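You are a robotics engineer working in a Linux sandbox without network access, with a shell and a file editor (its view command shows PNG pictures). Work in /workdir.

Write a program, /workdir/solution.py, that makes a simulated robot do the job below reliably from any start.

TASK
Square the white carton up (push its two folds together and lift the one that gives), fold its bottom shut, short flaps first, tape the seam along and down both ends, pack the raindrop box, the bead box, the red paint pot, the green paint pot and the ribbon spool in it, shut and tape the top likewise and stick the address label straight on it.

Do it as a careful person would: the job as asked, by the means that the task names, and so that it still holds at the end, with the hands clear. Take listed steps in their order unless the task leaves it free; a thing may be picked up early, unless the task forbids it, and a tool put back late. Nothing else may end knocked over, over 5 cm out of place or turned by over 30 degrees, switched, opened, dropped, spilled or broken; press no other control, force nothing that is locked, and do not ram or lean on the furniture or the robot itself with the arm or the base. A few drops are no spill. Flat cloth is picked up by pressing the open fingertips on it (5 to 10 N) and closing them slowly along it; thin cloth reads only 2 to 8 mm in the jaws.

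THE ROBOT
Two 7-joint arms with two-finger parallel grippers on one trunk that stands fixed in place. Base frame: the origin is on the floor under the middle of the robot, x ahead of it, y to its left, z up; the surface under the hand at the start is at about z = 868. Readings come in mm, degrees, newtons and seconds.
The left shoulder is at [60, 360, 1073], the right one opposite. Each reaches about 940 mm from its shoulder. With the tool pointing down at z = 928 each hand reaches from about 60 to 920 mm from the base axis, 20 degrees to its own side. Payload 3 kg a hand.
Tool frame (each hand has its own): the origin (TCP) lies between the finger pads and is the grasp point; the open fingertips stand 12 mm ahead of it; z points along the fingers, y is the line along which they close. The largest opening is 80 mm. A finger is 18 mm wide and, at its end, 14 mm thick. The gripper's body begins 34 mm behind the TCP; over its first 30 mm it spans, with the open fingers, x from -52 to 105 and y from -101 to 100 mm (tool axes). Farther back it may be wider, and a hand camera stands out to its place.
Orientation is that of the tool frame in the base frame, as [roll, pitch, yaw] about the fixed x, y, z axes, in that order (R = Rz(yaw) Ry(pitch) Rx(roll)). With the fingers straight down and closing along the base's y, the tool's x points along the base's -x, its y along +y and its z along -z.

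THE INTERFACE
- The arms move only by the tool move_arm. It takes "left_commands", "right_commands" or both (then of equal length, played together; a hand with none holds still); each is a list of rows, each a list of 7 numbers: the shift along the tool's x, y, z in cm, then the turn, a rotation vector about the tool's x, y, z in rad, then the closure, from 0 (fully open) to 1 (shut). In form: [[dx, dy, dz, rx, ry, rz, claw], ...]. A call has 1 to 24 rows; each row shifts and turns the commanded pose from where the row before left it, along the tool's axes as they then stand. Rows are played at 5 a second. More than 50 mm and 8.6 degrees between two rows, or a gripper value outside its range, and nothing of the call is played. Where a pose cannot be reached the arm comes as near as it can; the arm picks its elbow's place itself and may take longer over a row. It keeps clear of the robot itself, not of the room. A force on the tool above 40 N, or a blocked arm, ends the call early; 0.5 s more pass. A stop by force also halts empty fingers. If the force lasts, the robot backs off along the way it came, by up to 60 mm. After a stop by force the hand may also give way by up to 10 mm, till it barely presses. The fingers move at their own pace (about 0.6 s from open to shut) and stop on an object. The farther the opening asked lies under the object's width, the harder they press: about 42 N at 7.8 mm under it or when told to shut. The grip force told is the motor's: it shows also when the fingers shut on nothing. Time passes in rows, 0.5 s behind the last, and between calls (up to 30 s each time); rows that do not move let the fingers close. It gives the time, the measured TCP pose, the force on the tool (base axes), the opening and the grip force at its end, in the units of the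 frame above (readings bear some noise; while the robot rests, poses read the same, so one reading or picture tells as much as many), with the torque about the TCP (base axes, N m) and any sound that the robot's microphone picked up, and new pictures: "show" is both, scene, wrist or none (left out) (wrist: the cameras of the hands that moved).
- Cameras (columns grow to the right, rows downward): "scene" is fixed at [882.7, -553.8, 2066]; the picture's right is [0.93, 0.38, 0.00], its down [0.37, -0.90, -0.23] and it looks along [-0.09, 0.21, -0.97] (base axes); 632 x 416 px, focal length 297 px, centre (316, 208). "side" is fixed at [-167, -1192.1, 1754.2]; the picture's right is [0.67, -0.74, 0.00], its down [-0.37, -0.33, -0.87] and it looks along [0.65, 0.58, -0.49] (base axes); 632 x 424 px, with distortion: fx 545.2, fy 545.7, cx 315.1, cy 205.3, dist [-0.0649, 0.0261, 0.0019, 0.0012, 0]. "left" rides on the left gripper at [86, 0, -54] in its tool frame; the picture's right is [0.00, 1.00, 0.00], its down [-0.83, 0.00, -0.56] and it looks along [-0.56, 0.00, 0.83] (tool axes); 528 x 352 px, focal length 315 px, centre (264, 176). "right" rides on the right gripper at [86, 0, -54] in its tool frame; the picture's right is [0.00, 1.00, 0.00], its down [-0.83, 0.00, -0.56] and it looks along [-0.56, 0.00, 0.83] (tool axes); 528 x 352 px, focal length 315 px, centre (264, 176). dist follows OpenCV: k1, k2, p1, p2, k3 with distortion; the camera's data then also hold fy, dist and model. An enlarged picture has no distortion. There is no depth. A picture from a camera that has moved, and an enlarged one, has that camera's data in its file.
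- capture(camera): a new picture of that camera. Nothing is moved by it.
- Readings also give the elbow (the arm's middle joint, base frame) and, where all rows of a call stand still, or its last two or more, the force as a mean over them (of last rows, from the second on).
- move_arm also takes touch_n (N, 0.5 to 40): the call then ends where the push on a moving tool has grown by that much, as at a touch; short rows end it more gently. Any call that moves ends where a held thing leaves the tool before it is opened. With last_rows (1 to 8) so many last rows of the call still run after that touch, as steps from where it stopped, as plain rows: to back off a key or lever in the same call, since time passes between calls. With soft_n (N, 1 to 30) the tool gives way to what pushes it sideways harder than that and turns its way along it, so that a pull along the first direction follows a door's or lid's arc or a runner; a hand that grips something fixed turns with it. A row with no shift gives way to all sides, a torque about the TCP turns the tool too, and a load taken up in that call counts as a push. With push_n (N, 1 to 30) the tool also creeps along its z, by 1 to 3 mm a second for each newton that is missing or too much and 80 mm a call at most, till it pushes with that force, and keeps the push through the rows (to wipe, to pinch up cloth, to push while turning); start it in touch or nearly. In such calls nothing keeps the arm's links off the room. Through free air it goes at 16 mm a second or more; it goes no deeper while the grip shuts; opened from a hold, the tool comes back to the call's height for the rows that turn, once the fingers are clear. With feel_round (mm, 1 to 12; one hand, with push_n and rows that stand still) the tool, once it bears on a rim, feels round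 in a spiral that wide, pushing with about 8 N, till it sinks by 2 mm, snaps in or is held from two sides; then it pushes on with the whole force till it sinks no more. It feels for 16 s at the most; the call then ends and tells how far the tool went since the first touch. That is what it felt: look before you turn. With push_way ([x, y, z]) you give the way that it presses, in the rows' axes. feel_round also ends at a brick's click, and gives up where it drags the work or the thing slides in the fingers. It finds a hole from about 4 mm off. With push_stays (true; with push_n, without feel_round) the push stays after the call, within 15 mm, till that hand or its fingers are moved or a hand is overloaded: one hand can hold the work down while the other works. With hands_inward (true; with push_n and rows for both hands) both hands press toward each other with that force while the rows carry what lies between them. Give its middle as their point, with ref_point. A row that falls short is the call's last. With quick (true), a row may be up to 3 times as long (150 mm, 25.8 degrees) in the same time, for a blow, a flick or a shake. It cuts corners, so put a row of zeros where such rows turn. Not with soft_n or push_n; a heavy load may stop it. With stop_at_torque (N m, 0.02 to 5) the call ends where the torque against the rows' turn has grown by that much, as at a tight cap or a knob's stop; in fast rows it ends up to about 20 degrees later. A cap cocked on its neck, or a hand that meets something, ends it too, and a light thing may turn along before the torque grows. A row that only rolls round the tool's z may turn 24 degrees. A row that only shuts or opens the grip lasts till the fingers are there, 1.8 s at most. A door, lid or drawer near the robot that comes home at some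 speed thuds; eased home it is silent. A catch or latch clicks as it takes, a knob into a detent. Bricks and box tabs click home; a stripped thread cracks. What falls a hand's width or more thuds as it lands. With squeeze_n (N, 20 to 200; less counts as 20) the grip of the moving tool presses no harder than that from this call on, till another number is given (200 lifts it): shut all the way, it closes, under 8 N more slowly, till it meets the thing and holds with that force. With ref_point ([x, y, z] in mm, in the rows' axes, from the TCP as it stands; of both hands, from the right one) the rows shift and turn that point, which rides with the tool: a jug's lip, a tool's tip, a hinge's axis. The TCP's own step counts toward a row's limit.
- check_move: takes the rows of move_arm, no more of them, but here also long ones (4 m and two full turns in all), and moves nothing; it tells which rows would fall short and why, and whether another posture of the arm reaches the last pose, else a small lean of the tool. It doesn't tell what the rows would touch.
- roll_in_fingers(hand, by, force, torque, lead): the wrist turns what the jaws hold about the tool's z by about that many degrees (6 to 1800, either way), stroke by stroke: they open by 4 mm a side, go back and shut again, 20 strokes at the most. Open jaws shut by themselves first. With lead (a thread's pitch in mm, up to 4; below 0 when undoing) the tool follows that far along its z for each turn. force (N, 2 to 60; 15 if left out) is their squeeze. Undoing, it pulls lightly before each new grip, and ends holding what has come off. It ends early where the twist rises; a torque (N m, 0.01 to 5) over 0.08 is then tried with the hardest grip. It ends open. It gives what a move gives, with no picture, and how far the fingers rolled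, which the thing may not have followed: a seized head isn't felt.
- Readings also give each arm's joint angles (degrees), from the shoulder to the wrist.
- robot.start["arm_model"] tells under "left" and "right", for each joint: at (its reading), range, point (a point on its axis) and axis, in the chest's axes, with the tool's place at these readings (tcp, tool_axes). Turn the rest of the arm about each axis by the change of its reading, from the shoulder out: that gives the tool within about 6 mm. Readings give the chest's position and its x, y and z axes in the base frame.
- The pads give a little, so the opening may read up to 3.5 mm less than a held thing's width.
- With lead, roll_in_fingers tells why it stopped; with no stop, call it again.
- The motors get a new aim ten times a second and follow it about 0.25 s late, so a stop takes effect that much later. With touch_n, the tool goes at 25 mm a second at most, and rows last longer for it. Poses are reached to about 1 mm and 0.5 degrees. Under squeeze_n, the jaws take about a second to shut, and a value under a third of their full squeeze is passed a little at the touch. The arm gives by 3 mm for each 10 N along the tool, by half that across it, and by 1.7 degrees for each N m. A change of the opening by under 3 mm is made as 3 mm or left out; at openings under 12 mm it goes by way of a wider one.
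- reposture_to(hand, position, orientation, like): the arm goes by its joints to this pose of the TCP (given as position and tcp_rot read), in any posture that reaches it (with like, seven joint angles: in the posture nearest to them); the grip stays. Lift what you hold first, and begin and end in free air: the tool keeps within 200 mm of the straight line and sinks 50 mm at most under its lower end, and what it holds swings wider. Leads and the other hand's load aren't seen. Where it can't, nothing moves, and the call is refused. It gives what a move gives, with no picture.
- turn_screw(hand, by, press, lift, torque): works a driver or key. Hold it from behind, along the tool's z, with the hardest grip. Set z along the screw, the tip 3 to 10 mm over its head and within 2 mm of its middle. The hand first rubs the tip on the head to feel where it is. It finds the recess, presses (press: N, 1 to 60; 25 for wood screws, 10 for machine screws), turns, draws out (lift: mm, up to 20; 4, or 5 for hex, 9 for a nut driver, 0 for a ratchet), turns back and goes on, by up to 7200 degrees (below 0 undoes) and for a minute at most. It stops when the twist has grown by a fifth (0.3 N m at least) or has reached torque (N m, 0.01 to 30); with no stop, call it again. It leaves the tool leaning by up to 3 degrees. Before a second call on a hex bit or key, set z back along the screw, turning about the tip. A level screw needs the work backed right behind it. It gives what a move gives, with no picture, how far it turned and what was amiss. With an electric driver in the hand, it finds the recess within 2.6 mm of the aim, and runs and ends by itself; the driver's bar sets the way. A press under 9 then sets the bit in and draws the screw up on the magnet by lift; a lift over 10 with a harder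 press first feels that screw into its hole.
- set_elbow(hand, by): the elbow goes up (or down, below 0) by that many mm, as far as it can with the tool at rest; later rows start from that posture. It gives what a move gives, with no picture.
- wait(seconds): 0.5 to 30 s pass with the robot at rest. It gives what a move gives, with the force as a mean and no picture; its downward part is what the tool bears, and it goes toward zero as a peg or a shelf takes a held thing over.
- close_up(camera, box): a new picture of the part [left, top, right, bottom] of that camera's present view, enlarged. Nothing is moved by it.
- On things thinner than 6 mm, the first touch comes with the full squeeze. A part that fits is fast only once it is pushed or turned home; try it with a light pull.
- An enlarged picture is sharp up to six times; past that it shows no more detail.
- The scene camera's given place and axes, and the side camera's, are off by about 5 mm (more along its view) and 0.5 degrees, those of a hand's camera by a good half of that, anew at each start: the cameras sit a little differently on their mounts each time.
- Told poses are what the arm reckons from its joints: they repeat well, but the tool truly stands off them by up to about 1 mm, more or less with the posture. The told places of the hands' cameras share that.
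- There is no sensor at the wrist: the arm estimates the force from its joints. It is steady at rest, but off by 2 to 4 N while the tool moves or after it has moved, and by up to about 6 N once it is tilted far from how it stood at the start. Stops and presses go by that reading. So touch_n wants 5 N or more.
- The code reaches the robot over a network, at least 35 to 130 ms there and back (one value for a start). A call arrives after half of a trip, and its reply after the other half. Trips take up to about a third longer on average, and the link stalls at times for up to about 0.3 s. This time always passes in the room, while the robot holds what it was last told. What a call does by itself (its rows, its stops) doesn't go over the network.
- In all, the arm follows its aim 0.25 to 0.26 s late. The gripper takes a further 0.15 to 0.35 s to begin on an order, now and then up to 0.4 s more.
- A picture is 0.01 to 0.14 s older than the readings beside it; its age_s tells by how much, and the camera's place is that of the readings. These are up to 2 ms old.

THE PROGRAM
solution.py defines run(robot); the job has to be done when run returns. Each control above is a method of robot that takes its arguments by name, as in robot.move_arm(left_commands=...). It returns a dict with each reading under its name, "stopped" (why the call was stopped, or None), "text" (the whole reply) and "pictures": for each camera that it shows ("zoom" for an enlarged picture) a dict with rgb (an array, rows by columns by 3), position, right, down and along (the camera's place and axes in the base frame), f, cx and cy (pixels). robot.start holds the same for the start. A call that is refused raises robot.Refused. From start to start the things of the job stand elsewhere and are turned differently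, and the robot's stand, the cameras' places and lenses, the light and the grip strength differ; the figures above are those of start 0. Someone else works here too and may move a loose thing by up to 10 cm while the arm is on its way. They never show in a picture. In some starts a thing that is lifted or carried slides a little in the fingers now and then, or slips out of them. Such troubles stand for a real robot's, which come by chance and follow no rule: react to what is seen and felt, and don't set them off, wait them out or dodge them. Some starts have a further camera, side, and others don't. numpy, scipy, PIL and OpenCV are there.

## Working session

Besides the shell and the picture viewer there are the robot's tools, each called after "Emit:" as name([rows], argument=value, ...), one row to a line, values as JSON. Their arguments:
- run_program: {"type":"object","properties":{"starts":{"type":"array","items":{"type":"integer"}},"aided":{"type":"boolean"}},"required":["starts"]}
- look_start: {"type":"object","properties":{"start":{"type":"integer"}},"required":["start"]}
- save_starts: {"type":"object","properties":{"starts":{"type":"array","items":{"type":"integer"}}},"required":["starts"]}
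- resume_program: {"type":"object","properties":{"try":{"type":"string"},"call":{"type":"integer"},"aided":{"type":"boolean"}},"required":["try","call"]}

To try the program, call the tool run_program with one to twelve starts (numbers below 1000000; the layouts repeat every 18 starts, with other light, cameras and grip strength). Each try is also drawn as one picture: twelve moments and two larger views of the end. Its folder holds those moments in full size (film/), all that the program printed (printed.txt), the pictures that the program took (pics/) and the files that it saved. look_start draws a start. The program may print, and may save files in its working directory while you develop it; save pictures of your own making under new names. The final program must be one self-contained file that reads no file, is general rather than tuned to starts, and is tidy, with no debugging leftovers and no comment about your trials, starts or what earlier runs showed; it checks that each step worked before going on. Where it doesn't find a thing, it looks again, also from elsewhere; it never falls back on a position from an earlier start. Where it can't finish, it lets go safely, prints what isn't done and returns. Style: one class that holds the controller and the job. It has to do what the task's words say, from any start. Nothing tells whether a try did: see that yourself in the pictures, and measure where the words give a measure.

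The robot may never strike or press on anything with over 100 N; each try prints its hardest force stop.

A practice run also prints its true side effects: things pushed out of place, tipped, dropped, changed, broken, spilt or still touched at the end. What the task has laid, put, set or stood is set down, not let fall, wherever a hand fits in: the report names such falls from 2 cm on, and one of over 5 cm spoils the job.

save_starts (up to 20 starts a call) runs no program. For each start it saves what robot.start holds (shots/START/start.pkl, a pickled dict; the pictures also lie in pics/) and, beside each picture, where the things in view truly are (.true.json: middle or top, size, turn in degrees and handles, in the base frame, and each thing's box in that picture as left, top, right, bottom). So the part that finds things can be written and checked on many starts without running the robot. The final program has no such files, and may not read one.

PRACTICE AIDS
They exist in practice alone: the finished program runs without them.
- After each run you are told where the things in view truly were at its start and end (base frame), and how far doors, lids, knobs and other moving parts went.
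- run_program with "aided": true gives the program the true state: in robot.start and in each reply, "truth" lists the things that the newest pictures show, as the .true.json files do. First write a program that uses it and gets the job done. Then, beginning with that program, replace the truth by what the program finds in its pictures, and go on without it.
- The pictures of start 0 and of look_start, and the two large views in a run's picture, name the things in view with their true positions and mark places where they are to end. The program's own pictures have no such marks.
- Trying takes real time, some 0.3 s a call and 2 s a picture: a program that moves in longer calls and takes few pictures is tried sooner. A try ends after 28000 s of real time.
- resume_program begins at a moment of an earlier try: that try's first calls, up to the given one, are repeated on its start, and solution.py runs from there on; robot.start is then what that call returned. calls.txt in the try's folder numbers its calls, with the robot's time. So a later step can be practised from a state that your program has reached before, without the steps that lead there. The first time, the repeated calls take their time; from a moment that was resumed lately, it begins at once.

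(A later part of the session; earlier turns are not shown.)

```bash
cd /workdir/dev; cat head.py
```

```text
"""Makes up a flat carton, packs five things in it, tapes it shut and labels it.

Lengths are in mm, angles in degrees, forces in N, all in the robot's base frame unless
they go through `at`, which takes the standing carton's frame: origin on the bench under
its middle, x along the seam away from the robot, y to the left, z up.
"""
import itertools
import math
from types import SimpleNamespace

import cv2
import numpy as np
from scipy import ndimage, optimize
from scipy.spatial.transform import Rotation

X, Y, Z = np.eye(3)


def vec(*values):
    return np.array(values, float)


def norm(v):
    return float(np.linalg.norm(v))


def turn(axis, degrees):
    return Rotation.from_rotvec(axis * math.radians(degrees)).as_matrix()


def sincos(degrees):
    return math.sin(math.radians(degrees)), math.cos(math.radians(degrees))


def wrap(degrees, period=360):
    return (degrees + period / 2) % period - period / 2


def frame(z, x):
    """Tool orientation with the fingers along z and the camera on the side of x."""
    return np.column_stack([x, np.cross(z, x), z])


def down(yaw=0):
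    """Fingers straight down; at yaw 0 the camera is on the robot's side."""
    return turn(Z, yaw) @ frame(-Z, -X)


def outline(middle, yaw, x0, x1, y0, y1):
    """Corners, seen from above, of a rectangle that is given in a turned frame."""
    corners = np.array([[x0, y0], [x1, y0], [x1, y1], [x0, y1]], float)
    return corners @ turn(Z, yaw)[:2, :2].T + middle[:2]


def gap(a, b):
    """Room between two rectangles; below zero where they overlap."""
    sides = np.array([a[1] - a[0], a[3] - a[0], b[1] - b[0], b[3] - b[0]])
    sides /= np.linalg.norm(sides, axis=1, keepdims=True)
    pa, pb = a @ sides.T, b @ sides.T
    return float(np.maximum(pa.min(0) - pb.max(0), pb.min(0) - pa.max(0)).max())


def block(middle, yaw, box, z0, z1):
    """Corners of a block that stands on `outline(middle, yaw, *box)`."""
    return np.array([(*corner, z) for corner in outline(middle, yaw, *box) for z in (z0, z1)])


def drum(middle, radius, z0, z1):
    return np.array([(*(middle[:2] + radius * vec(*sincos(angle))), z)
                     for angle in range(0, 360, 18) for z in (z0, z1)])


def project(view, points):
    seen = (points - view.eye) @ view.axes.T
    return seen[..., :2] / np.maximum(seen[..., 2:], 20) * view.focus + view.centre


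def sample(view, image, points):
    """The image's values at a grid of points; zero outside it."""
    where = project(view, points).astype(np.float32)
    return cv2.remap(image, where[..., 0], where[..., 1], cv2.INTER_LINEAR)


def shade(view, colour):
    """From 0 to 1, how much each pixel has that colour."""
    red, blue, light = view.red, view.blue, view.light
    margins = {
        "white": lambda: (blue - red + 0.42, 0.25 - blue + red, 0.25 - abs(red), (light + 1.2) / 3),
        "paper": lambda: (blue - red + 0.42, 0.25 - blue + red, 0.25 - abs(red), (light + 0.3) / 3),
        "dark": lambda: (blue - red + 0.42, 0.25 - abs(red), (-0.55 - light) / 3),
        "wood": lambda: (red - 0.1, 0.45 - red, -0.15 - blue, (light + 0.9) / 3),
        "tape": lambda: (red - 0.2, -0.2 - blue),
        "blue": lambda: (blue - red - 0.45,),
        "green": lambda: (-0.1 - red, -0.15 - blue),
        "pink": lambda: (red - 0.2, blue - 0.04 * red, (light + 0.9) / 3),
        "red": lambda: (red - 0.62 + 0.25 * light, blue + 0.5 * red, 0.04 * red - blue, (light + 1.2) / 3),
        "orange": lambda: (2 * (red - np.clip(0.39 - 0.35 * light, 0.3, 0.5)), -0.65 * red - blue,
                           blue + 1.8 * red, (light + 1) / 3)}[colour]()
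    return np.clip(0.5 + 8 * np.minimum.reduce(margins), 0, 1) * view.free


def cover(views, scores, solids):
    """Sum and mean of the scores under the silhouettes of convex solids."""
    total, area = 0, 1
    for view, score in zip(views, scores):
        mask = np.zeros(score.shape, np.uint8)
        for solid in solids:
            cv2.fillConvexPoly(mask, cv2.convexHull((project(view, solid) * 16).astype(np.int32)), 1, shift=4)
        mask[FINGER_ROW:] = 0
        count = cv2.countNonZero(mask)
        total, area = total + cv2.mean(score, mask)[0] * count, area + count
    return total, total / area


def share(views, colour, solids):
    """How much of the solids' silhouettes has that colour."""
    return cover(views, [shade(view, colour) for view in views], solids)[1]


def fit(views, colours, shape, guesses, steps):
    """Parameters that lay the silhouettes of `shape` over the colours, given with their weights."""
    scores = [np.minimum(sum(weight * shade(view, colour) for colour, weight in colours.items()), 2) - 1
              for view in views]

    def misfit(params):
        return -cover(views, scores, shape(params))[0]

    best = min((vec(*guess) for guess in guesses), key=misfit)
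    for scale in (1, 0.5, 0.15):
        simplex = best + np.vstack([np.zeros(len(best)), np.diag(steps) * scale])
        best = optimize.minimize(misfit, best, method="Nelder-Mead", options={
            "initial_simplex": simplex, "xatol": 0.1, "fatol": 1, "maxfev": 60 * len(best), "adaptive": True}).x
    return best


BENCH = 868.0
HANDS = ("left", "right")
SIDE = {"left": 1, "right": -1}
SHOULDER = {"left": vec(60, 360, 1073), "right": vec(60, -360, 1073)}
TIP = 12                # from the TCP to the fingertips
CAMERA = vec(86, 0, -54)                # a hand's camera in its tool frame
CAMERA_PITCH = 34                       # how far it looks across the fingers
PAD_CORNER = vec(3, 39.5, 14)           # what it sees of an open finger's black pad
FINGER_ROW = 254                        # below this row the fingers are in its picture

HALF_LONG, HALF_WIDE = 118.5, 103.5     # the squared carton's outer faces from its middle
SHORT_HINGE, LONG_HINGE = 116.7, 101.7  # the flaps' hinges from its middle
FLAP = 100
TOP_UPTURNED, TOP_UPRIGHT = 192, 93.8   # height of the long flaps' hinges
FLOOR = 7.5                             # height of the upright carton's inside
LOWEST = 32                             # any lower over it, the wrist would bear on the flaps
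PINCH = 157                             # height at which the lying tube is pinched
TURN_PINCH = 70                         # and the carton, from its bottom, to turn it over
OPEN, SPLAYED, AJAR = (0, 0, 0, 0), (-17, -17, 0, 0), (47, 47)     # flap angles, long ones first
FLAT = (-146, 146, -315, 115)           # the flat carton about its front wall's middle

GUN_GRIP = vec(-40, -17, 1)             # gun's frame: x to its nose, y to its roll's side
GUN_HAND = turn(Y, 15) @ down()         # leaning to the nose keeps both carton ends in reach
GUN_ROLLER = vec(142, -48, 0)
GUN_ROLL = vec(37, 11, 0)
GUN_TOE = vec(147, -54, -29)
ROLLER = 12             # its radius
ROLLING = 9             # the force on it
TAPE_END = 58           # how far the tape runs down each end
LABEL_PLACE = 51        # from the seam to the label's middle
LABEL_HEIGHT = 75       # on its feeder

COLOURS = {"raindrop box": "blue", "bead box": "orange", "red paint pot": "red",
           "green paint pot": "green", "ribbon spool": "pink"}
# name: (width, length, height, round)
THINGS = {"raindrop box": (50, 80, 32, False), "bead box": (45, 60, 35, False),
          "red paint pot": (40, 40, 45, True), "green paint pot": (40, 40, 45, True),
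          "ribbon spool": (48, 48, 26, True)}
# The hand fits only into the carton's middle, so the spool rides on the raindrop box.
# name: (TCP in the carton, its yaw, height under the thing, grasp's turn on it, its shift along it)
PACKED = {"raindrop box": ((0, -42), -90, 0, 0, 14), "bead box": ((0, 42), 90, 0, 90, 13),
          "red paint pot": ((24, 9), 45, 0, 0, 0), "green paint pot": ((-24, 9), 135, 0, 0, 0),
          "ribbon spool": ((0, -42), -90, 32, 0, 0)}


def spare(hand, p, along=-Z):
    """How much farther the arm could stretch with its TCP at p and its fingers along that way."""
    wrist = p - 207 * along - SHOULDER[hand]
    ahead = float(wrist @ along)
    return 715 - math.hypot(ahead, norm(wrist - ahead * along) - 88)


class Stuck(Exception):
    """A step did not work and the job cannot go on."""


class Packer:
    def __init__(self, robot):
        self.robot = robot
        self.reply = robot.start
        self.aim = {hand: self.pose(hand) for hand in HANDS}
        self.opening = {hand: self.width(hand) for hand in HANDS}
        self.heard = ""
        self.mount = {hand: np.zeros(3) for hand in HANDS}      # the cameras' offsets
        self.wood = {hand: vec(190, 146, 94) for hand in HANDS}  # the bench's colour in them
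        self.edge = None        # x of the bench's front edge
        self.flat = None        # places are (point, yaw)
        self.gun = None
        self.label = None
        self.things = {}        # those still on the bench
        self.squaring = None    # where the carton is squared up, taped and packed
        self.station = None
        self.packing = None
        self.carton = None
        self.top = None

    # ------------------------------------------------------------------ moving

    def pose(self, hand):
        angles = self.reply[hand + "_tcp_rot"]
        return (vec(*self.reply[hand + "_position"]),
                Rotation.from_euler("xyz", angles, degrees=True).as_matrix())

    def force(self, hand):
        return vec(*self.reply[hand + "_ft_force"])

    def width(self, hand):
        return self.reply[hand + "_gripper_width"]

    def rows(self, ways, mm, deg):
        """Cuts way points (position, orientation, opening; None keeps) into rows."""
        now = {hand: (*self.aim[hand], self.opening[hand]) for hand in ways}
        rows = {hand: [] for hand in ways}
        ends = {hand: [] for hand in ways}
        for i in range(max(map(len, ways.values()))):
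            legs = {}
            for hand, way in ways.items():
                asked = tuple(way[min(i, len(way) - 1)]) + (None, None)
                goal = tuple(old if new is None else new for old, new in zip(now[hand], asked))
                twist = Rotation.from_matrix(now[hand][1].T @ goal[1]).as_rotvec()
                legs[hand] = goal, goal[0] - now[hand][0], twist
            count = max(max(math.ceil(norm(shift) / mm - 1e-6), 1,
                            math.ceil(math.degrees(norm(twist)) / deg - 1e-6))
                        for _, shift, twist in legs.values())
            for hand, (goal, shift, twist) in legs.items():
                p, R, _ = now[hand]
                for _ in range(count):
                    step = R.T @ shift / count / 10
                    rows[hand].append([*map(float, step), *map(float, twist / count),
                                       float(np.clip(1 - goal[2] / 80, 0, 1))])
                    p, R = p + shift / count, R @ Rotation.from_rotvec(twist / count).as_matrix()
                    ends[hand].append((p, R, goal[2]))
                now[hand] = goal
        return rows, ends

    def move(self, mm=40, deg=8, options=None, **ways):
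        """Leads one hand or both through way points; tells whether they got there."""
        rows, ends = self.rows(ways, mm, deg)
        count = len(next(iter(rows.values())))
        for first in range(0, count, 24):
            commands = {hand + "_commands": rows[hand][first:first + 24] for hand in ways}
            self.reply = self.robot.move_arm(**commands, **(options or {}))
            self.heard += self.reply.get("heard") or ""
            failed = bool(self.reply["stopped"]) or "short by" in self.reply["text"]
            for hand in ways:
                p, R, self.opening[hand] = ends[hand][min(first + 24, count) - 1]
                self.aim[hand] = self.pose(hand) if failed else (p, R)
            if failed:
                return False
        return True

    def must(self, mm=40, deg=8, **ways):
        if not self.move(mm, deg, **ways):
            raise Stuck(self.reply["stopped"] or "a place is out of reach")

    def shift(self, mm=40, **steps):
        self.must(mm, **{hand: [(self.aim[hand][0] + step,)] for hand, step in steps.items()})

    def settle(self, *hands):
        """In free air: takes the measured poses as the commanded ones."""
        for hand in hands:
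            self.aim[hand] = self.pose(hand)

    def jaws(self, hand, opening):
        self.must(**{hand: [(None, None, opening)] * 4})

    def reaches(self, hand, way):
        rows = self.rows({hand: way}, 400, 80)[0][hand]
        try:
            answer = self.robot.check_move(**{hand + "_commands": rows[:24]})
        except self.robot.Refused:
            return False
        return not answer.get(hand + " hand would fall short")

    def feel(self, hand, way, newtons, limit, step=1.5):
        """Creeps along `way` till the push has grown by `newtons`; tells how far it went."""
        before, gone = self.force(hand), 0
        while gone < limit:
            self.shift(**{hand: way * step})
            gone += step
            if (before - self.force(hand)) @ way >= newtons:
                return gone
        return None

    def heading(self, hand):
        """Yaw of a hand that points down, unwound by the wrist's last joint."""
        p, R = self.aim[hand]
        arm = p - SHOULDER[hand]
        wound = math.degrees(math.atan2(arm[1], arm[0]))
        wound += SIDE[hand] * self.reply[hand + "_joint angles"][6]
        return wound + wrap(math.degrees(math.atan2(-R[0, 1], R[1, 1])) - wound)

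    def unwound(self, hand, p, yaw):
        """The same yaw within the wrist's range at p, and the room left to its ends."""
        arm = p - SHOULDER[hand]
        middle = math.degrees(math.atan2(arm[1], arm[0])) - SIDE[hand] * 45
        return middle + wrap(yaw - middle), 164 - abs(wrap(yaw - middle))

    def swing(self, hand, p, yaw, opening=None):
        """Way points to p, with the fingers down, turning the way that the wrist can."""
        start, first = self.aim[hand][0], self.heading(hand)
        last = self.unwound(hand, p, yaw)[0]
        parts = max(1, math.ceil(abs(last - first) / 75))
        return [(start + (p - start) * k / parts, down(first + (last - first) * k / parts), opening)
                for k in range(1, parts + 1)]

    def in_reach(self, hand, p):
        """p, or a point nearer the shoulder that the hand reaches with its fingers down."""
        back = (SHOULDER[hand] - p) * vec(1, 1, 0)
        return next(q for q in (p + back * k for k in np.arange(0, 1, 0.01)) if spare(hand, q) > 8)

    def park(self, *hands):
        """Takes hands that are above everything aside, into a plain posture."""
        for hand in hands:
            home = vec(400, 400 * SIDE[hand], 1230)
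            start = self.aim[hand][0]
            if norm(start - home) < 5:
                continue
            if start[2] < 1150:
                self.move(**{hand: [(vec(start[0], start[1], 1160),)]})
            self.move(**{hand: self.swing(hand, home, 0)})
            try:
                self.reply = self.robot.reposture_to(
                    hand=hand, position=home.tolist(), orientation=[180.0, 0.0, 180.0],
                    like=[-5.0, -35.0, 0.0, 130.0, 0.0, 75.0, -5.0])
            except self.robot.Refused:
                pass
            self.settle(hand)

    def at(self, x, y, z, R=None, opening=None, back=0):
        """Way point in the carton's frame, z from the long flaps' hinges."""
        middle, yaw = self.carton
        M = turn(Z, yaw)
        p = vec(middle[0], middle[1], BENCH + self.top) + M @ vec(x, y, z)
        if R is None:
            return p
        return p - back * (M @ R)[:, 2], M @ R, opening
```

```bash
cd /workdir/dev; cat job.py
```

```text
    # ---------------------------------------------------------------- planning

    def feeder_outline(self):
        return outline(*self.label, -60, 82, -61, 61)

    def thing_outline(self, name):
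        width, length = THINGS[name][:2]
        return outline(*self.things[name], -length / 2, length / 2, -width / 2, width / 2)

    def choose_places(self):
        """Where the carton is squared up, taped and packed, clear of the rest and in reach."""
        feeder = self.feeder_outline()
        roll = self.gun[0] + turn(Z, self.gun[1]) @ GUN_ROLL
        behind_gun = outline(vec(self.edge + 385, roll[1]), 0, 0, 200, -300, 150)

        def room(place):
            middle, yaw = vec(place[0], place[1], BENCH), place[2]
            M = turn(Z, yaw)
            body = outline(middle, yaw, -HALF_LONG, HALF_LONG, -HALF_WIDE, HALF_WIDE)
            arm = middle - SHOULDER["right"]
            rooms = [
                body[:, 0].min() - self.edge + 10,
                gap(body, feeder) - 20,
                gap(outline(middle, yaw, 0, 200, -35, 35), feeder) - 10,
                gap(outline(middle, yaw, 100, 260, -280, 0), behind_gun),
                body[:, 1].min() - roll[1] - 260,
                spare("left", middle + M @ vec(40, LONG_HINGE, 300)) - 10,
                spare("right", middle + M @ vec(190, 0, 320), M @ Y) - 10,
                norm((arm + M @ vec(-275, -207, 0))[:2]) - 310,
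                2 * (yaw + 22 - math.degrees(math.atan2(arm[1], arm[0])))]
            return min(*rooms, 25) - abs(yaw) / 10 - place[1] / 50

        x, y, yaw = max(itertools.product(np.arange(120, 280, 8) + self.edge, range(-290, -60, 10), range(-6, 28, 3)),
                        key=room)
        self.station = vec(x, y, BENCH), yaw

        def rightmost(x, z, least):
            """The farthest place to the right, from `least` on, that the left hand has in reach."""
            return next(y for y in np.arange(least, 300, 5) if spare("left", vec(x, y, BENCH + z)) > 15)

        x = self.edge + 112
        self.packing = vec(x, rightmost(x + 43, 245, y), BENCH), 90
        x = self.edge + 100
        self.squaring = vec(x, rightmost(x, 190, roll[1] + 142 - FLAT[2] + 135) - 135, BENCH), 0

    # ------------------------------------------------------------ small things

    def hand_room(self, p, yaw, opening, obstacles):
        """Room round a hand that points down with its TCP at p; obstacles: (outline, top)."""
        reach = opening / 2
        parts = [((-9, 9, reach, reach + 15), -TIP), ((-9, 9, -reach - 15, -reach), -TIP),
                 ((-11, 11, -reach - 26, reach + 26), 14), ((-20, 20, -101, 101), 34),
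                 ((20, 52, -17, 17), 43), ((-110, -20, -13, 13), 48), ((-50, 50, -50, 50), 105)]
        return min([gap(outline(p, yaw, *box), shape) for box, height in parts
                    for shape, top in obstacles if top + 3 > p[2] + height], default=99)

    def obstacles(self, but=None):
        found = [(self.feeder_outline(), BENCH + 77)]
        found += [(self.thing_outline(name), BENCH + THINGS[name][2])
                  for name in self.things if name != but]
        if self.carton is not None:
            found.append((outline(*self.carton, -HALF_LONG, HALF_LONG, -HALF_WIDE, HALF_WIDE),
                          BENCH + 200))
        return found

    def grasp(self, name, by, packing):
        """TCP, yaw and the thing's width between the jaws, with the hand turned `by` on it."""
        width, length, height, is_round = THINGS[name]
        middle, lie = self.things[name]
        under, _, off_centre = PACKED[name][2:] if packing else (LOWEST, 0, 0)
        p = middle - turn(Z, lie + by) @ X * off_centre
        p[2] = BENCH + max(height - 9, 17, LOWEST - under)
        return p, lie + by, width if is_round or by % 180 == 0 else length

    def choose_grasp(self, name, hands, packing):
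        """The roomiest grasp: the hand and its turn on the thing."""
        width, length, _, is_round = THINGS[name]
        obstacles = self.obstacles(but=name)

        def worth(option):
            hand, (p, yaw, span) = option[0], self.grasp(name, option[1], packing)
            leftmost = outline(p, yaw, -110, 52, -101, 101)[:, 1].max()
            return (min(self.hand_room(p, yaw, span + 16, obstacles), 14)
                    + min(spare(hand, p + 110 * Z) - 10, 0) / 2
                    + min(self.unwound(hand, p, yaw)[1] - 40, 0) / 3
                    - max(leftmost - 380, 0) / 10 - (0 if span == width else 5)
                    - abs(wrap(yaw)) / 200 - norm(p - SHOULDER[hand]) / 200)

        turns = range(PACKED[name][3] if packing else 0, 360, 15 if is_round else 180 if packing or length > 70 else 90)
        return max(itertools.product(hands, turns), key=worth)

    def take(self, name, hands, clear, packing=False):
        """Picks a thing up to the height `clear`; tells the hand, the TCP's height on it and its width."""
        for _ in range(7):
            hand, by = self.choose_grasp(name, hands, packing)
            self.park(*(other for other in HANDS if other != hand))
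            p, yaw, span = self.grasp(name, by, packing)
            above = self.in_reach(hand, vec(p[0], p[1], clear))
            self.move(**{hand: self.swing(hand, above, yaw, span + 16) + [(p + 80 * Z,)] * 3})
            (middle, lie), found = self.things[name], self.see_thing(name, [self.view(hand)], self.around(name, 120))
            if found:
                self.things[name] = found[0], 0 if THINGS[name][3] else lie + wrap(found[1] - lie, 180)
            if found and norm(found[0] - middle) < 15 and abs(self.things[name][1] - lie) < 15:
                self.settle(hand)
                p, yaw, _ = self.grasp(name, by, packing)
                self.move(**{hand: [(p + 55 * Z, down(yaw))]})
                if self.move(mm=12, options={"touch_n": 12}, **{hand: [(p,)]}):
                    self.jaws(hand, span - 9)
                    self.move(mm=20, **{hand: [(p + 90 * Z,), (above,)]})
                    if abs(self.width(hand) - span) < 6:
                        return hand, p[2] - BENCH, span
                    self.move(**{hand: [(p + 90 * Z,)]})
                    self.move(mm=12, options={"touch_n": 6}, **{hand: [(p,)]})
                    self.jaws(hand, 80)
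            self.move(**{hand: [(vec(*self.aim[hand][0][:2], p[2] + 90),), (above,)]})
            if not found:
                self.find_thing(name, hand)
        raise Stuck(f"could not pick up the {name}")

    def set_down(self, hand, p, span):
        """Lowers what the hand holds to p, or till it bears, and lets go."""
        self.must(mm=20, **{hand: [(p + 14 * Z,)]})
        self.feel(hand, -Z, 3, 15, step=2.5)
        self.jaws(hand, min(span + 10, 80))

    def free_spot(self, name, hand, zones):
        """A place and yaw where a thing can wait and the left hand can pick it up again."""
        obstacles = self.obstacles(but=name)
        width, length = THINGS[name][:2]

        def worth(place):
            p, yaw = vec(place[0], place[1], BENCH + 20), place[2]
            shape = outline(p, yaw, -length / 2, length / 2, -width / 2, width / 2)
            reach = min(spare("left", p + 215 * Z), spare(hand, p + 110 * Z))
            return (min(min(gap(shape, other) for other, _ in obstacles), 40)
                    + min(self.hand_room(p, yaw, width + 16, obstacles), 15)
                    + 5 * min(reach - 10, 0) + 5 * min(gap(shape, zones[0]) - 10, 0)
                    - 25 * (min(gap(shape, zone) for zone in zones) < 8)
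                    - max(outline(p, yaw, -110, 52, -101, 101)[:, 1].max() - 390, 0) / 2
                    - abs(place[1] - 150) / 50)

        x, y, yaw = max(itertools.product(np.arange(55, 300, 16) + self.edge, range(-100, 340, 16), (0, -90)),
                        key=worth)
        return vec(x, y, BENCH), yaw

    def clear_bench(self):
        """Moves the things that lie where the carton is to be worked on, or out of reach."""
        zones = [outline(*self.flat, -160, 160, -330, 130), outline(*self.squaring, -170, 170, -340, 165),
                 outline(*self.station, -175, 230, -200, 175), outline(*self.packing, -140, 175, -125, 125),
                 outline(vec(self.edge + 120, self.station[0][1]), 0, -170, 170, -170, 170)]
        for name in sorted(self.things, key=lambda n: -self.things[n][0][1]):
            for _ in range(3):
                if (min(gap(self.thing_outline(name), zone) for zone in zones) > 0
                        and spare("left", self.things[name][0] + 135 * Z) > 5):
                    break
                hand, height, span = self.take(name, HANDS, BENCH + 125)
                spot, yaw = self.free_spot(name, hand, zones)
                self.must(**{hand: self.swing(hand, spot + 125 * Z, yaw)})
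                self.set_down(hand, spot + height * Z, span)
                self.shift(**{hand: 100 * Z})
                self.things[name] = spot, yaw + (0 if span == THINGS[name][0] else 90)
        self.park(*HANDS)

    # ------------------------------------------------------------- squaring up

    def slide_flat(self):
        """Slides the flat carton under the fingertips to where both hands reach its folds."""
        goal = self.squaring[0]
        for _ in range(5):
            self.find_flat()
            middle, yaw = self.flat
            if norm((middle - goal)[:2]) < 12 and abs(yaw) < 2.5:
                return
            start = middle + turn(Z, yaw) @ vec(0, -100, 0)
            end = goal + vec(0, -100, 0)
            start[2] = end[2] = BENCH + 15 + TIP
            self.must(right=self.swing("right", start + 120 * Z, yaw, 80) + [(start + 8 * Z,)])
            if self.feel("right", -Z, 6, 16, step=1) is None:
                raise Stuck("the flat carton is not under the hand")
            end[2] = self.aim["right"][0][2]
            self.must(mm=10, deg=2, right=[(end, down())])
            self.shift(right=100 * Z)
        raise Stuck("could not slide the flat carton into place")

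    def square_up(self):
        """Pushes the folds together, lifts the right one, and takes the tube between the hands."""
        middle, yaw = self.flat
        M = turn(Z, yaw)

        def at(y, z, R=None, opening=None):
            return vec(middle[0], middle[1], BENCH) + M @ vec(0, y, z), None if R is None else M @ R, opening

        straddle = turn(X, 10) @ down()
        self.must(left=self.swing("left", at(FLAT[3] + 20, 130)[0], yaw - 90, 40))
        self.must(right=self.swing("right", at(FLAT[2] + 26, 130)[0], yaw, 80))
        self.must(mm=20, left=[at(FLAT[3] + 20, 60), at(FLAT[3] + 20, 15.5)],
                  right=[at(FLAT[2] + 26, 60, straddle), at(FLAT[2] + 26, 23.2)])
        if not self.squeeze(M @ Y, 24, 32):
            raise Stuck("the flat carton's folds were not felt")
        touch = {hand: (M.T @ (self.pose(hand)[0] - middle))[1] for hand in HANDS}
        give = {hand: (M.T @ (self.aim[hand][0] - middle))[1] - touch[hand] for hand in HANDS}

        def lift(*angles):
            """From 64 degrees on the wall bears on the left hand's housing, which goes along."""
            ways = {"left": [], "right": []}
            for angle in angles:
                s, c = sincos(angle)
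                share = np.interp(angle, (10, 20, 50, 70), (1, 0.6, 0.3, 0.1))
                lean = np.interp(angle, (10, 55), (0, 10))
                along = 76 * (vec(*sincos(max(angle, 64))) - sincos(64))
                ways["left"].append(at(touch["left"] + share * give["left"] + lean * 0.3 - along[1],
                                       15.5 + lean * 0.4 + along[0], turn(X, -lean) @ down(-90)))
                ways["right"].append(at(touch["right"] + share * give["right"] + 200 * (1 - c),
                                        16 + 200 * s - min(angle / 20, 2)))
            self.must(mm=8, **ways)

        lift(5, 10)
        lift(20, 30, 40, 50)
        lift(60, 70)
        lift(80, 86)
        if self.feel("right", -Z, 6, 14, step=1) is None:
            raise Stuck("the carton did not come up")
        wall = touch["right"] - 37 + 190
        far = wall + 2 * HALF_LONG
        self.must(mm=10, left=[at(far + 65, 40)])
        self.must(left=[at(far + 110, 190, down(-90)), at(far + 125, 190, down(), 62),
                        at(far + 50, PINCH, frame(-Y, -X))])
        self.must(mm=8, left=[at(far + TIP + 1, PINCH)])

        def swung(tilt, opening, z):
            """The right hand turns level while its outer finger keeps the wall up."""
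            R = turn(X, tilt) @ down()
            corner = R @ vec(0, -opening / 2, TIP)
            return at(wall - 1 - corner[1] - max(tilt - 90, 0) / 4, z - corner[2], R, opening)

        self.must(mm=8, deg=5, right=[swung(*pose) for pose in (
            (25, 70, 191), (45, 45, 190), (70, 28, 190), (97, 28, 190), (97, 14, 188), (97, 0, 186),
            (97, 0, 186), (90, 0, 186), (90, 20, 167), (90, 40, 147), (90, 62, PINCH - 31), (90, 62, PINCH - 31))])
        if not self.squeeze(M @ Y, 7, 14):
            raise Stuck("the squared carton was not felt between the hands")

    def squeeze(self, across, newtons, limit):
        """Brings the hands together till they press with that force."""
        def push():
            return (self.force("left") - self.force("right")) @ across / 2

        before, gone = push(), 0
        while gone < limit:
            missing = newtons - (push() - before)
            if missing <= 0:
                return True
            step = float(np.clip(missing * 0.16, 0.5, 2))
            self.shift(left=-across * step, right=across * step)
            gone += step
        return False

    def carry(self, middle, yaw, roll, tilt=0, mm=25):
        """Moves what is pinched between the hands; at roll 0 their cameras are on top."""
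        half = self.pinch_half
        ways = {}
        for hand in HANDS:
            R = turn(Z, yaw) @ turn(Y, roll) @ frame(-SIDE[hand] * Y, Z) @ turn(Y, -tilt)
            tip = middle + turn(Z, yaw) @ Y * SIDE[hand] * (half + 9 * abs(sincos(tilt)[0]))
            ways[hand] = [(tip - TIP * R[:, 2], R)]
        self.must(mm=mm, deg=6, **ways)

    def pinch_middle(self):
        tips = [self.aim[hand][0] + TIP * self.aim[hand][1][:, 2] for hand in HANDS]
        return (tips[0] + tips[1]) / 2, norm(tips[0] - tips[1]) / 2

    def lower_pinched(self, across):
        """Sets what is pinched down on the bench and draws the hands back."""
        before = self.force("left")[2] + self.force("right")[2]
        for _ in range(14):
            self.shift(left=-1.5 * Z, right=-1.5 * Z)
            if self.force("left")[2] + self.force("right")[2] - before > 5:
                break
        self.shift(mm=3, left=9 * across, right=-9 * across)
        self.shift(left=50 * across + 30 * Z, right=-50 * across + 30 * Z)

    def stand_up(self):
        """Stands the tube on its top flaps, and bends it past square once so that it stays."""
        middle, self.pinch_half = self.pinch_middle()
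        goal = vec(self.edge + 120, self.station[0][1], BENCH)
        held = goal + vec(PINCH - HALF_WIDE, 0, 146 + 9)
        self.carry(vec(middle[0], middle[1], held[2] + 110), self.flat[1], -90)
        self.carry(held + 110 * Z, 0, 0)
        self.carry(held, 0, 0)
        bends = [sincos(angle) for angle in (10, 20, 30, 40, 30, 20, 10, 0)]
        self.must(mm=15, **{hand: [(self.aim[hand][0] + SHORT_HINGE * vec((side - 1) * s, side * (c - 1), 0),)
                                   for s, c in bends] for hand, side in SIDE.items()})
        self.lower_pinched(Y)
        self.carton, self.top = (goal, 90), TOP_UPTURNED
        self.park(*HANDS)

    def flap_grip(self, hand, radius=76, splay=0, lift=0, opening=None, skew=0):
        """Way point for jaws round that hand's long flap, bent outward by `splay`."""
        side = SIDE[hand]
        (s, c), (ahead, aside) = sincos(splay), sincos(skew)
        R = turn(X, -side * splay) @ down(-90 - 90 * side)
        return self.at(side * (40 - LONG_HINGE * ahead), side * (LONG_HINGE * aside + radius * s),
                       radius * c + lift, R, opening)

    def carry_by_flaps(self, goal, goal_yaw):
        """Takes the open carton by both long flaps, which keeps it square, and sets it there."""
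        for _ in range(3):
            self.find_carton(OPEN)
            middle, yaw = self.carton
            for hand in HANDS:
                p = self.flap_grip(hand, 135)[0]
                self.must(**{hand: self.swing(hand, p, yaw - 90 - 90 * SIDE[hand], 44)})
            self.must(mm=15, **{hand: [self.flap_grip(hand)] for hand in HANDS})
            self.must(**{hand: [(None, None, 0)] * 5 for hand in HANDS})
            if all(self.width(hand) > 1.5 for hand in HANDS):
                break
            self.must(**{hand: [(None, None, 44)] * 4 + [self.flap_grip(hand, 135)] for hand in HANDS})
            self.park(*HANDS)
        else:
            raise Stuck("could not take the carton by its flaps")
        self.shift(mm=4, left=12 * Z, right=12 * Z)
        ways = {hand: [] for hand in HANDS}
        for k in np.linspace(0, 1, 10)[1:]:
            self.carton = middle + (goal - middle) * k ** 2, yaw + (goal_yaw - yaw) * k
            for hand in HANDS:
                ways[hand].append(self.flap_grip(hand, lift=12))
        self.must(mm=15, deg=4, **ways)
        if self.top == TOP_UPTURNED:
            self.train_creases()
        self.must(mm=4, **{hand: [self.flap_grip(hand, lift=-1)] for hand in HANDS})

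    def train_creases(self):
        """Folds the tube nearly flat the other way, after which it springs back to square."""
        poses = [(splay, 0) for splay in (9, 18, 26)] + [(26, skew) for skew in range(16, 81, 16)]
        self.must(mm=15, deg=5, **{hand: [self.flap_grip(hand, splay=splay, lift=12, skew=skew)
                                          for splay, skew in poses + poses[-2::-1] + [(0, 0)]] for hand in HANDS})

    def splay_flaps(self):
        """Bends the held flaps outward, which makes room for the hands, and lets go."""
        self.must(deg=7, **{hand: [self.flap_grip(hand, splay=angle, lift=-1) for angle in (13, 26, 40, 28, 17)]
                            + [(None, None, 44)] * 4 + [self.flap_grip(hand, 140, 17)] for hand in HANDS})

    # ----------------------------------------------------------------- folding

    def on_long_flap(self, hand, angle, x, radius=72, off=0, tilt=None):
        """Way point for shut fingers on the outside of that hand's long flap."""
        side = SIDE[hand]
        s, c = sincos(angle)
        R = turn(X, -side * (90 - (np.clip(angle, 10, 55) if tilt is None else tilt))) @ down()
        return self.at(x, side * (LONG_HINGE - radius * s + (4 + off) * c),
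                       radius * c + (4 + off) * s, R, 0, back=TIP)

    def fold_short_flaps(self):
        """Bears on each short flap's edge, so that the carton stays, and leads it in; holds both."""
        R = turn(X, 20) @ down(-90)

        self.park("left")
        self.must(right=self.swing("right", self.at(-90, -90, 145), self.carton[1] - 90, 0))
        for end in (-1, 1):
            def on_edge(angle, lift):
                s, c = sincos(angle)
                return self.at(end * (SHORT_HINGE + 4 - (FLAP + 2) * s), 0, FLAP * c + lift, R, 0, back=TIP)

            self.must(mm=25, right=[on_edge(0, 20), on_edge(0, 3)])
            gone = self.feel("right", -Z, 3, 9, step=1)
            if gone is None:
                raise Stuck("a short flap was not felt")
            self.must(mm=9, right=[on_edge(angle, 3 - gone) for angle in (10, 20, 30, 45, 60, 75, 90, 103)])
            self.must(mm=20, right=[on_edge(angle, lift) for angle, lift in ((80, 0), (60, 0), (45, 5), (45, 50))])
        self.must(right=[self.at(0, 0, 115, R, 80, back=TIP)] * 3 + [self.at(0, 0, 80, R, back=TIP)])
        self.must(mm=8, right=[self.at(0, 0, 40, R, back=TIP), self.at(0, 0, 10, R, 56, back=TIP),
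                               self.at(0, 2, 0, turn(X, 28) @ down(-90), back=TIP)])

    def fold_long_flaps(self):
        """Folds the left long flap over the short ones while they are held, then the right."""
        def flap(hand, angles, **how):
            return [self.on_long_flap(hand, angle, -60 if hand == "left" else 20, **how) for angle in angles]

        start = flap("left", [-20], off=50)[0]
        self.must(left=[(start[0] + 130 * Z, start[1], 0), start] + flap("left", [-20], off=10))
        self.press(left=flap("left", (0, 15, 30, 45, 60)))
        R = turn(X, 28) @ down(-90)
        self.must(mm=15, right=[self.at(0, -30, 70, R), self.at(0, -50, 160, R, 0)])
        self.press(left=flap("left", (75, 90)))
        start = flap("right", [-20], off=50)[0]
        self.must(right=[self.at(0, -200, 170, turn(X, 28) @ down()), (start[0] + 60 * Z, start[1])]
                  + flap("right", [-20], off=10))
        self.press(right=flap("right", (0, 20, 40, 60, 75, 90), radius=60))
        self.must(mm=10, left=flap("left", (75, 60)) + flap("left", [40], off=80),
                  right=flap("right", (75, 60), radius=60) + flap("right", [40], off=80))

    def press(self, **ways):
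        """Goes through way points one by one and gives up where a flap resists."""
        (hand, way), = ways.items()
        before = self.force(hand)
        for point in way:
            self.must(mm=8, **{hand: [point]})
            if norm(self.force(hand) - before) > 22:
                raise Stuck("a flap is jammed")

    # ------------------------------------------------------------------ taping

    def hold_flaps(self):
        """The left hand presses both long flaps flat at the seam's near end."""
        R = turn(Y, -30) @ down()
        self.must(left=[self.at(-85, 0, 130, R, 80, back=TIP)] * 3 + [self.at(-85, 0, 82, R, 80, back=TIP)])
        self.must(mm=8, left=[self.at(-85, 0, z, R, opening, back=TIP)
                              for z, opening in ((60, 75), (40, 56), (20, 46), (8, 44), (0.5, 44))])

    def take_gun(self):
        for _ in range(3):
            self.find_gun()
            middle, yaw = self.gun
            p = middle + turn(Z, yaw) @ GUN_GRIP
            self.must(right=self.swing("right", p + 110 * Z, yaw, 52) + [(p + 45 * Z, turn(Z, yaw) @ GUN_HAND)])
            if self.move(mm=15, options={"touch_n": 10}, right=[(p,)]):
                self.jaws("right", 0)
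                if abs(self.width("right") - 22) < 3:
                    self.must(mm=25, deg=5, right=self.gun_tipping() + [self.roller_at(-20, -20, 45, y=-270)])
                    return
                self.jaws("right", 52)
            self.shift(right=120 * Z)
            self.settle("right")
        raise Stuck("could not pick up the tape gun")

    def gun_tipping(self):
        """Way from lying to nearly upright with the nose on the bench; level, it would sag in the jaws."""
        middle, yaw = self.gun
        start, end = middle + turn(Z, yaw) @ GUN_GRIP, vec(self.edge + 20, self.station[0][1] - 300, 0)
        way = []
        for k in np.linspace(0, 1, 9):
            G = turn(Z, yaw) @ turn(Y, 45 * k) @ turn(X, 60 * k)
            p = start + (end - start) * k
            p[2] = BENCH + (G @ (GUN_GRIP - GUN_TOE))[2]
            way.append((p, G @ GUN_HAND))
        return way

    def put_gun_back(self):
        self.must(mm=25, deg=5, right=[self.roller_at(-200, -20, 70, y=-150), self.roller_at(-90, -20, 45, y=-270)]
                  + self.gun_tipping()[::-1])
        self.jaws("right", 52)
        self.shift(right=120 * Z)

    def roller_at(self, x, z, slope, y=0):
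        """Way point that puts the gun's roller there; at slope 90 its nose points down."""
        s, c = sincos(slope)
        nose, roll = vec(c, 0, -s), vec(s, 0, c)
        G = np.column_stack([nose, roll, np.cross(nose, roll)])
        return self.at(*(vec(x, y, z) + G @ (GUN_GRIP - GUN_ROLLER)), G @ GUN_HAND, 0)

    def roll_on_end(self, end, first, last, slope):
        """Rolls along an end wall. The gun twists in the jaws, so pressing takes a growing lead."""
        lead = float(np.interp(self.reply["right_grip_force"], (22, 42), (24, 16))) * (1 if end > 0 else 0.7)
        face = HALF_LONG + ROLLER
        self.must(mm=8, right=[self.roller_at(end * (face - 0.35 * lead), first, slope),
                               self.roller_at(end * (face - lead), last, slope)])

    def roll_on_top(self, stops, z, free):
        """Rolls along the seam with an even force; tells the roller's last height."""
        for x in stops:
            self.must(mm=10, right=[self.roller_at(x, z, 86)])
            z += 0.2 * float(np.clip(self.force("right")[2] - free[2] - ROLLING, -6, 6))
        return z

    def roll_tape(self, holding):
        """Up the far end, along the seam, down the near end, and off; tells whether in one piece."""
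        far, near = HALF_LONG + ROLLER, -HALF_LONG - ROLLER
        self.must(mm=30, right=[self.roller_at(70, 30, 65, y=-150), self.roller_at(far + 10, 26, 72)])
        self.must(mm=20, right=[self.roller_at(far + 10, 0, 78), self.roller_at(far + 10, -TAPE_END, 84),
                                self.roller_at(far + 5, -TAPE_END, 90)])
        free = self.force("right")
        self.heard = ""
        self.roll_on_end(1, -TAPE_END, 0, 92)
        if "rip" not in self.heard:
            raise Stuck("the tape does not stick")
        self.heard = ""
        self.must(mm=8, right=[self.roller_at(far, 2, 90), self.roller_at(far - 3, 20, 86),
                               self.roller_at(HALF_LONG - 11, 20, 86)])
        gone = self.feel("right", -Z, ROLLING - 2, 16, step=1)
        if gone is None:
            raise Stuck("the tape gun did not meet the carton's top")
        z = self.roll_on_top((HALF_LONG - 16, 85, 55, 20, -20), 20 - gone, free)
        if holding:
            self.shift(left=15 * Z)
            self.must(left=[self.at(-90, 100, 50, turn(Y, -30) @ down(), 0),
                            self.on_long_flap("left", 90, 0, 30, off=20, tilt=45),
                            self.on_long_flap("left", 90, 0, 30, off=4, tilt=45)])
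            self.feel("left", -Z, 18, 14)
        z = self.roll_on_top((-24, -55, -85, -HALF_LONG + 10), z, free)
        self.must(mm=10, deg=6, right=[self.roller_at(-HALF_LONG, z + 6, 86), self.roller_at(near + 3, z + 6, 40),
                                       self.roller_at(near - 5, 8, 30), self.roller_at(near - 4, -4, 27)])
        whole = "snap" not in self.heard
        self.roll_on_end(-1, -6, -TAPE_END, 27)
        self.must(mm=6, deg=4, right=[self.roller_at(near - 4, -TAPE_END, 30), self.roller_at(near - 5, -TAPE_END, 50)])
        self.must(mm=20, right=[self.roller_at(near - 105, -TAPE_END + 15, 78)])
        return whole
```

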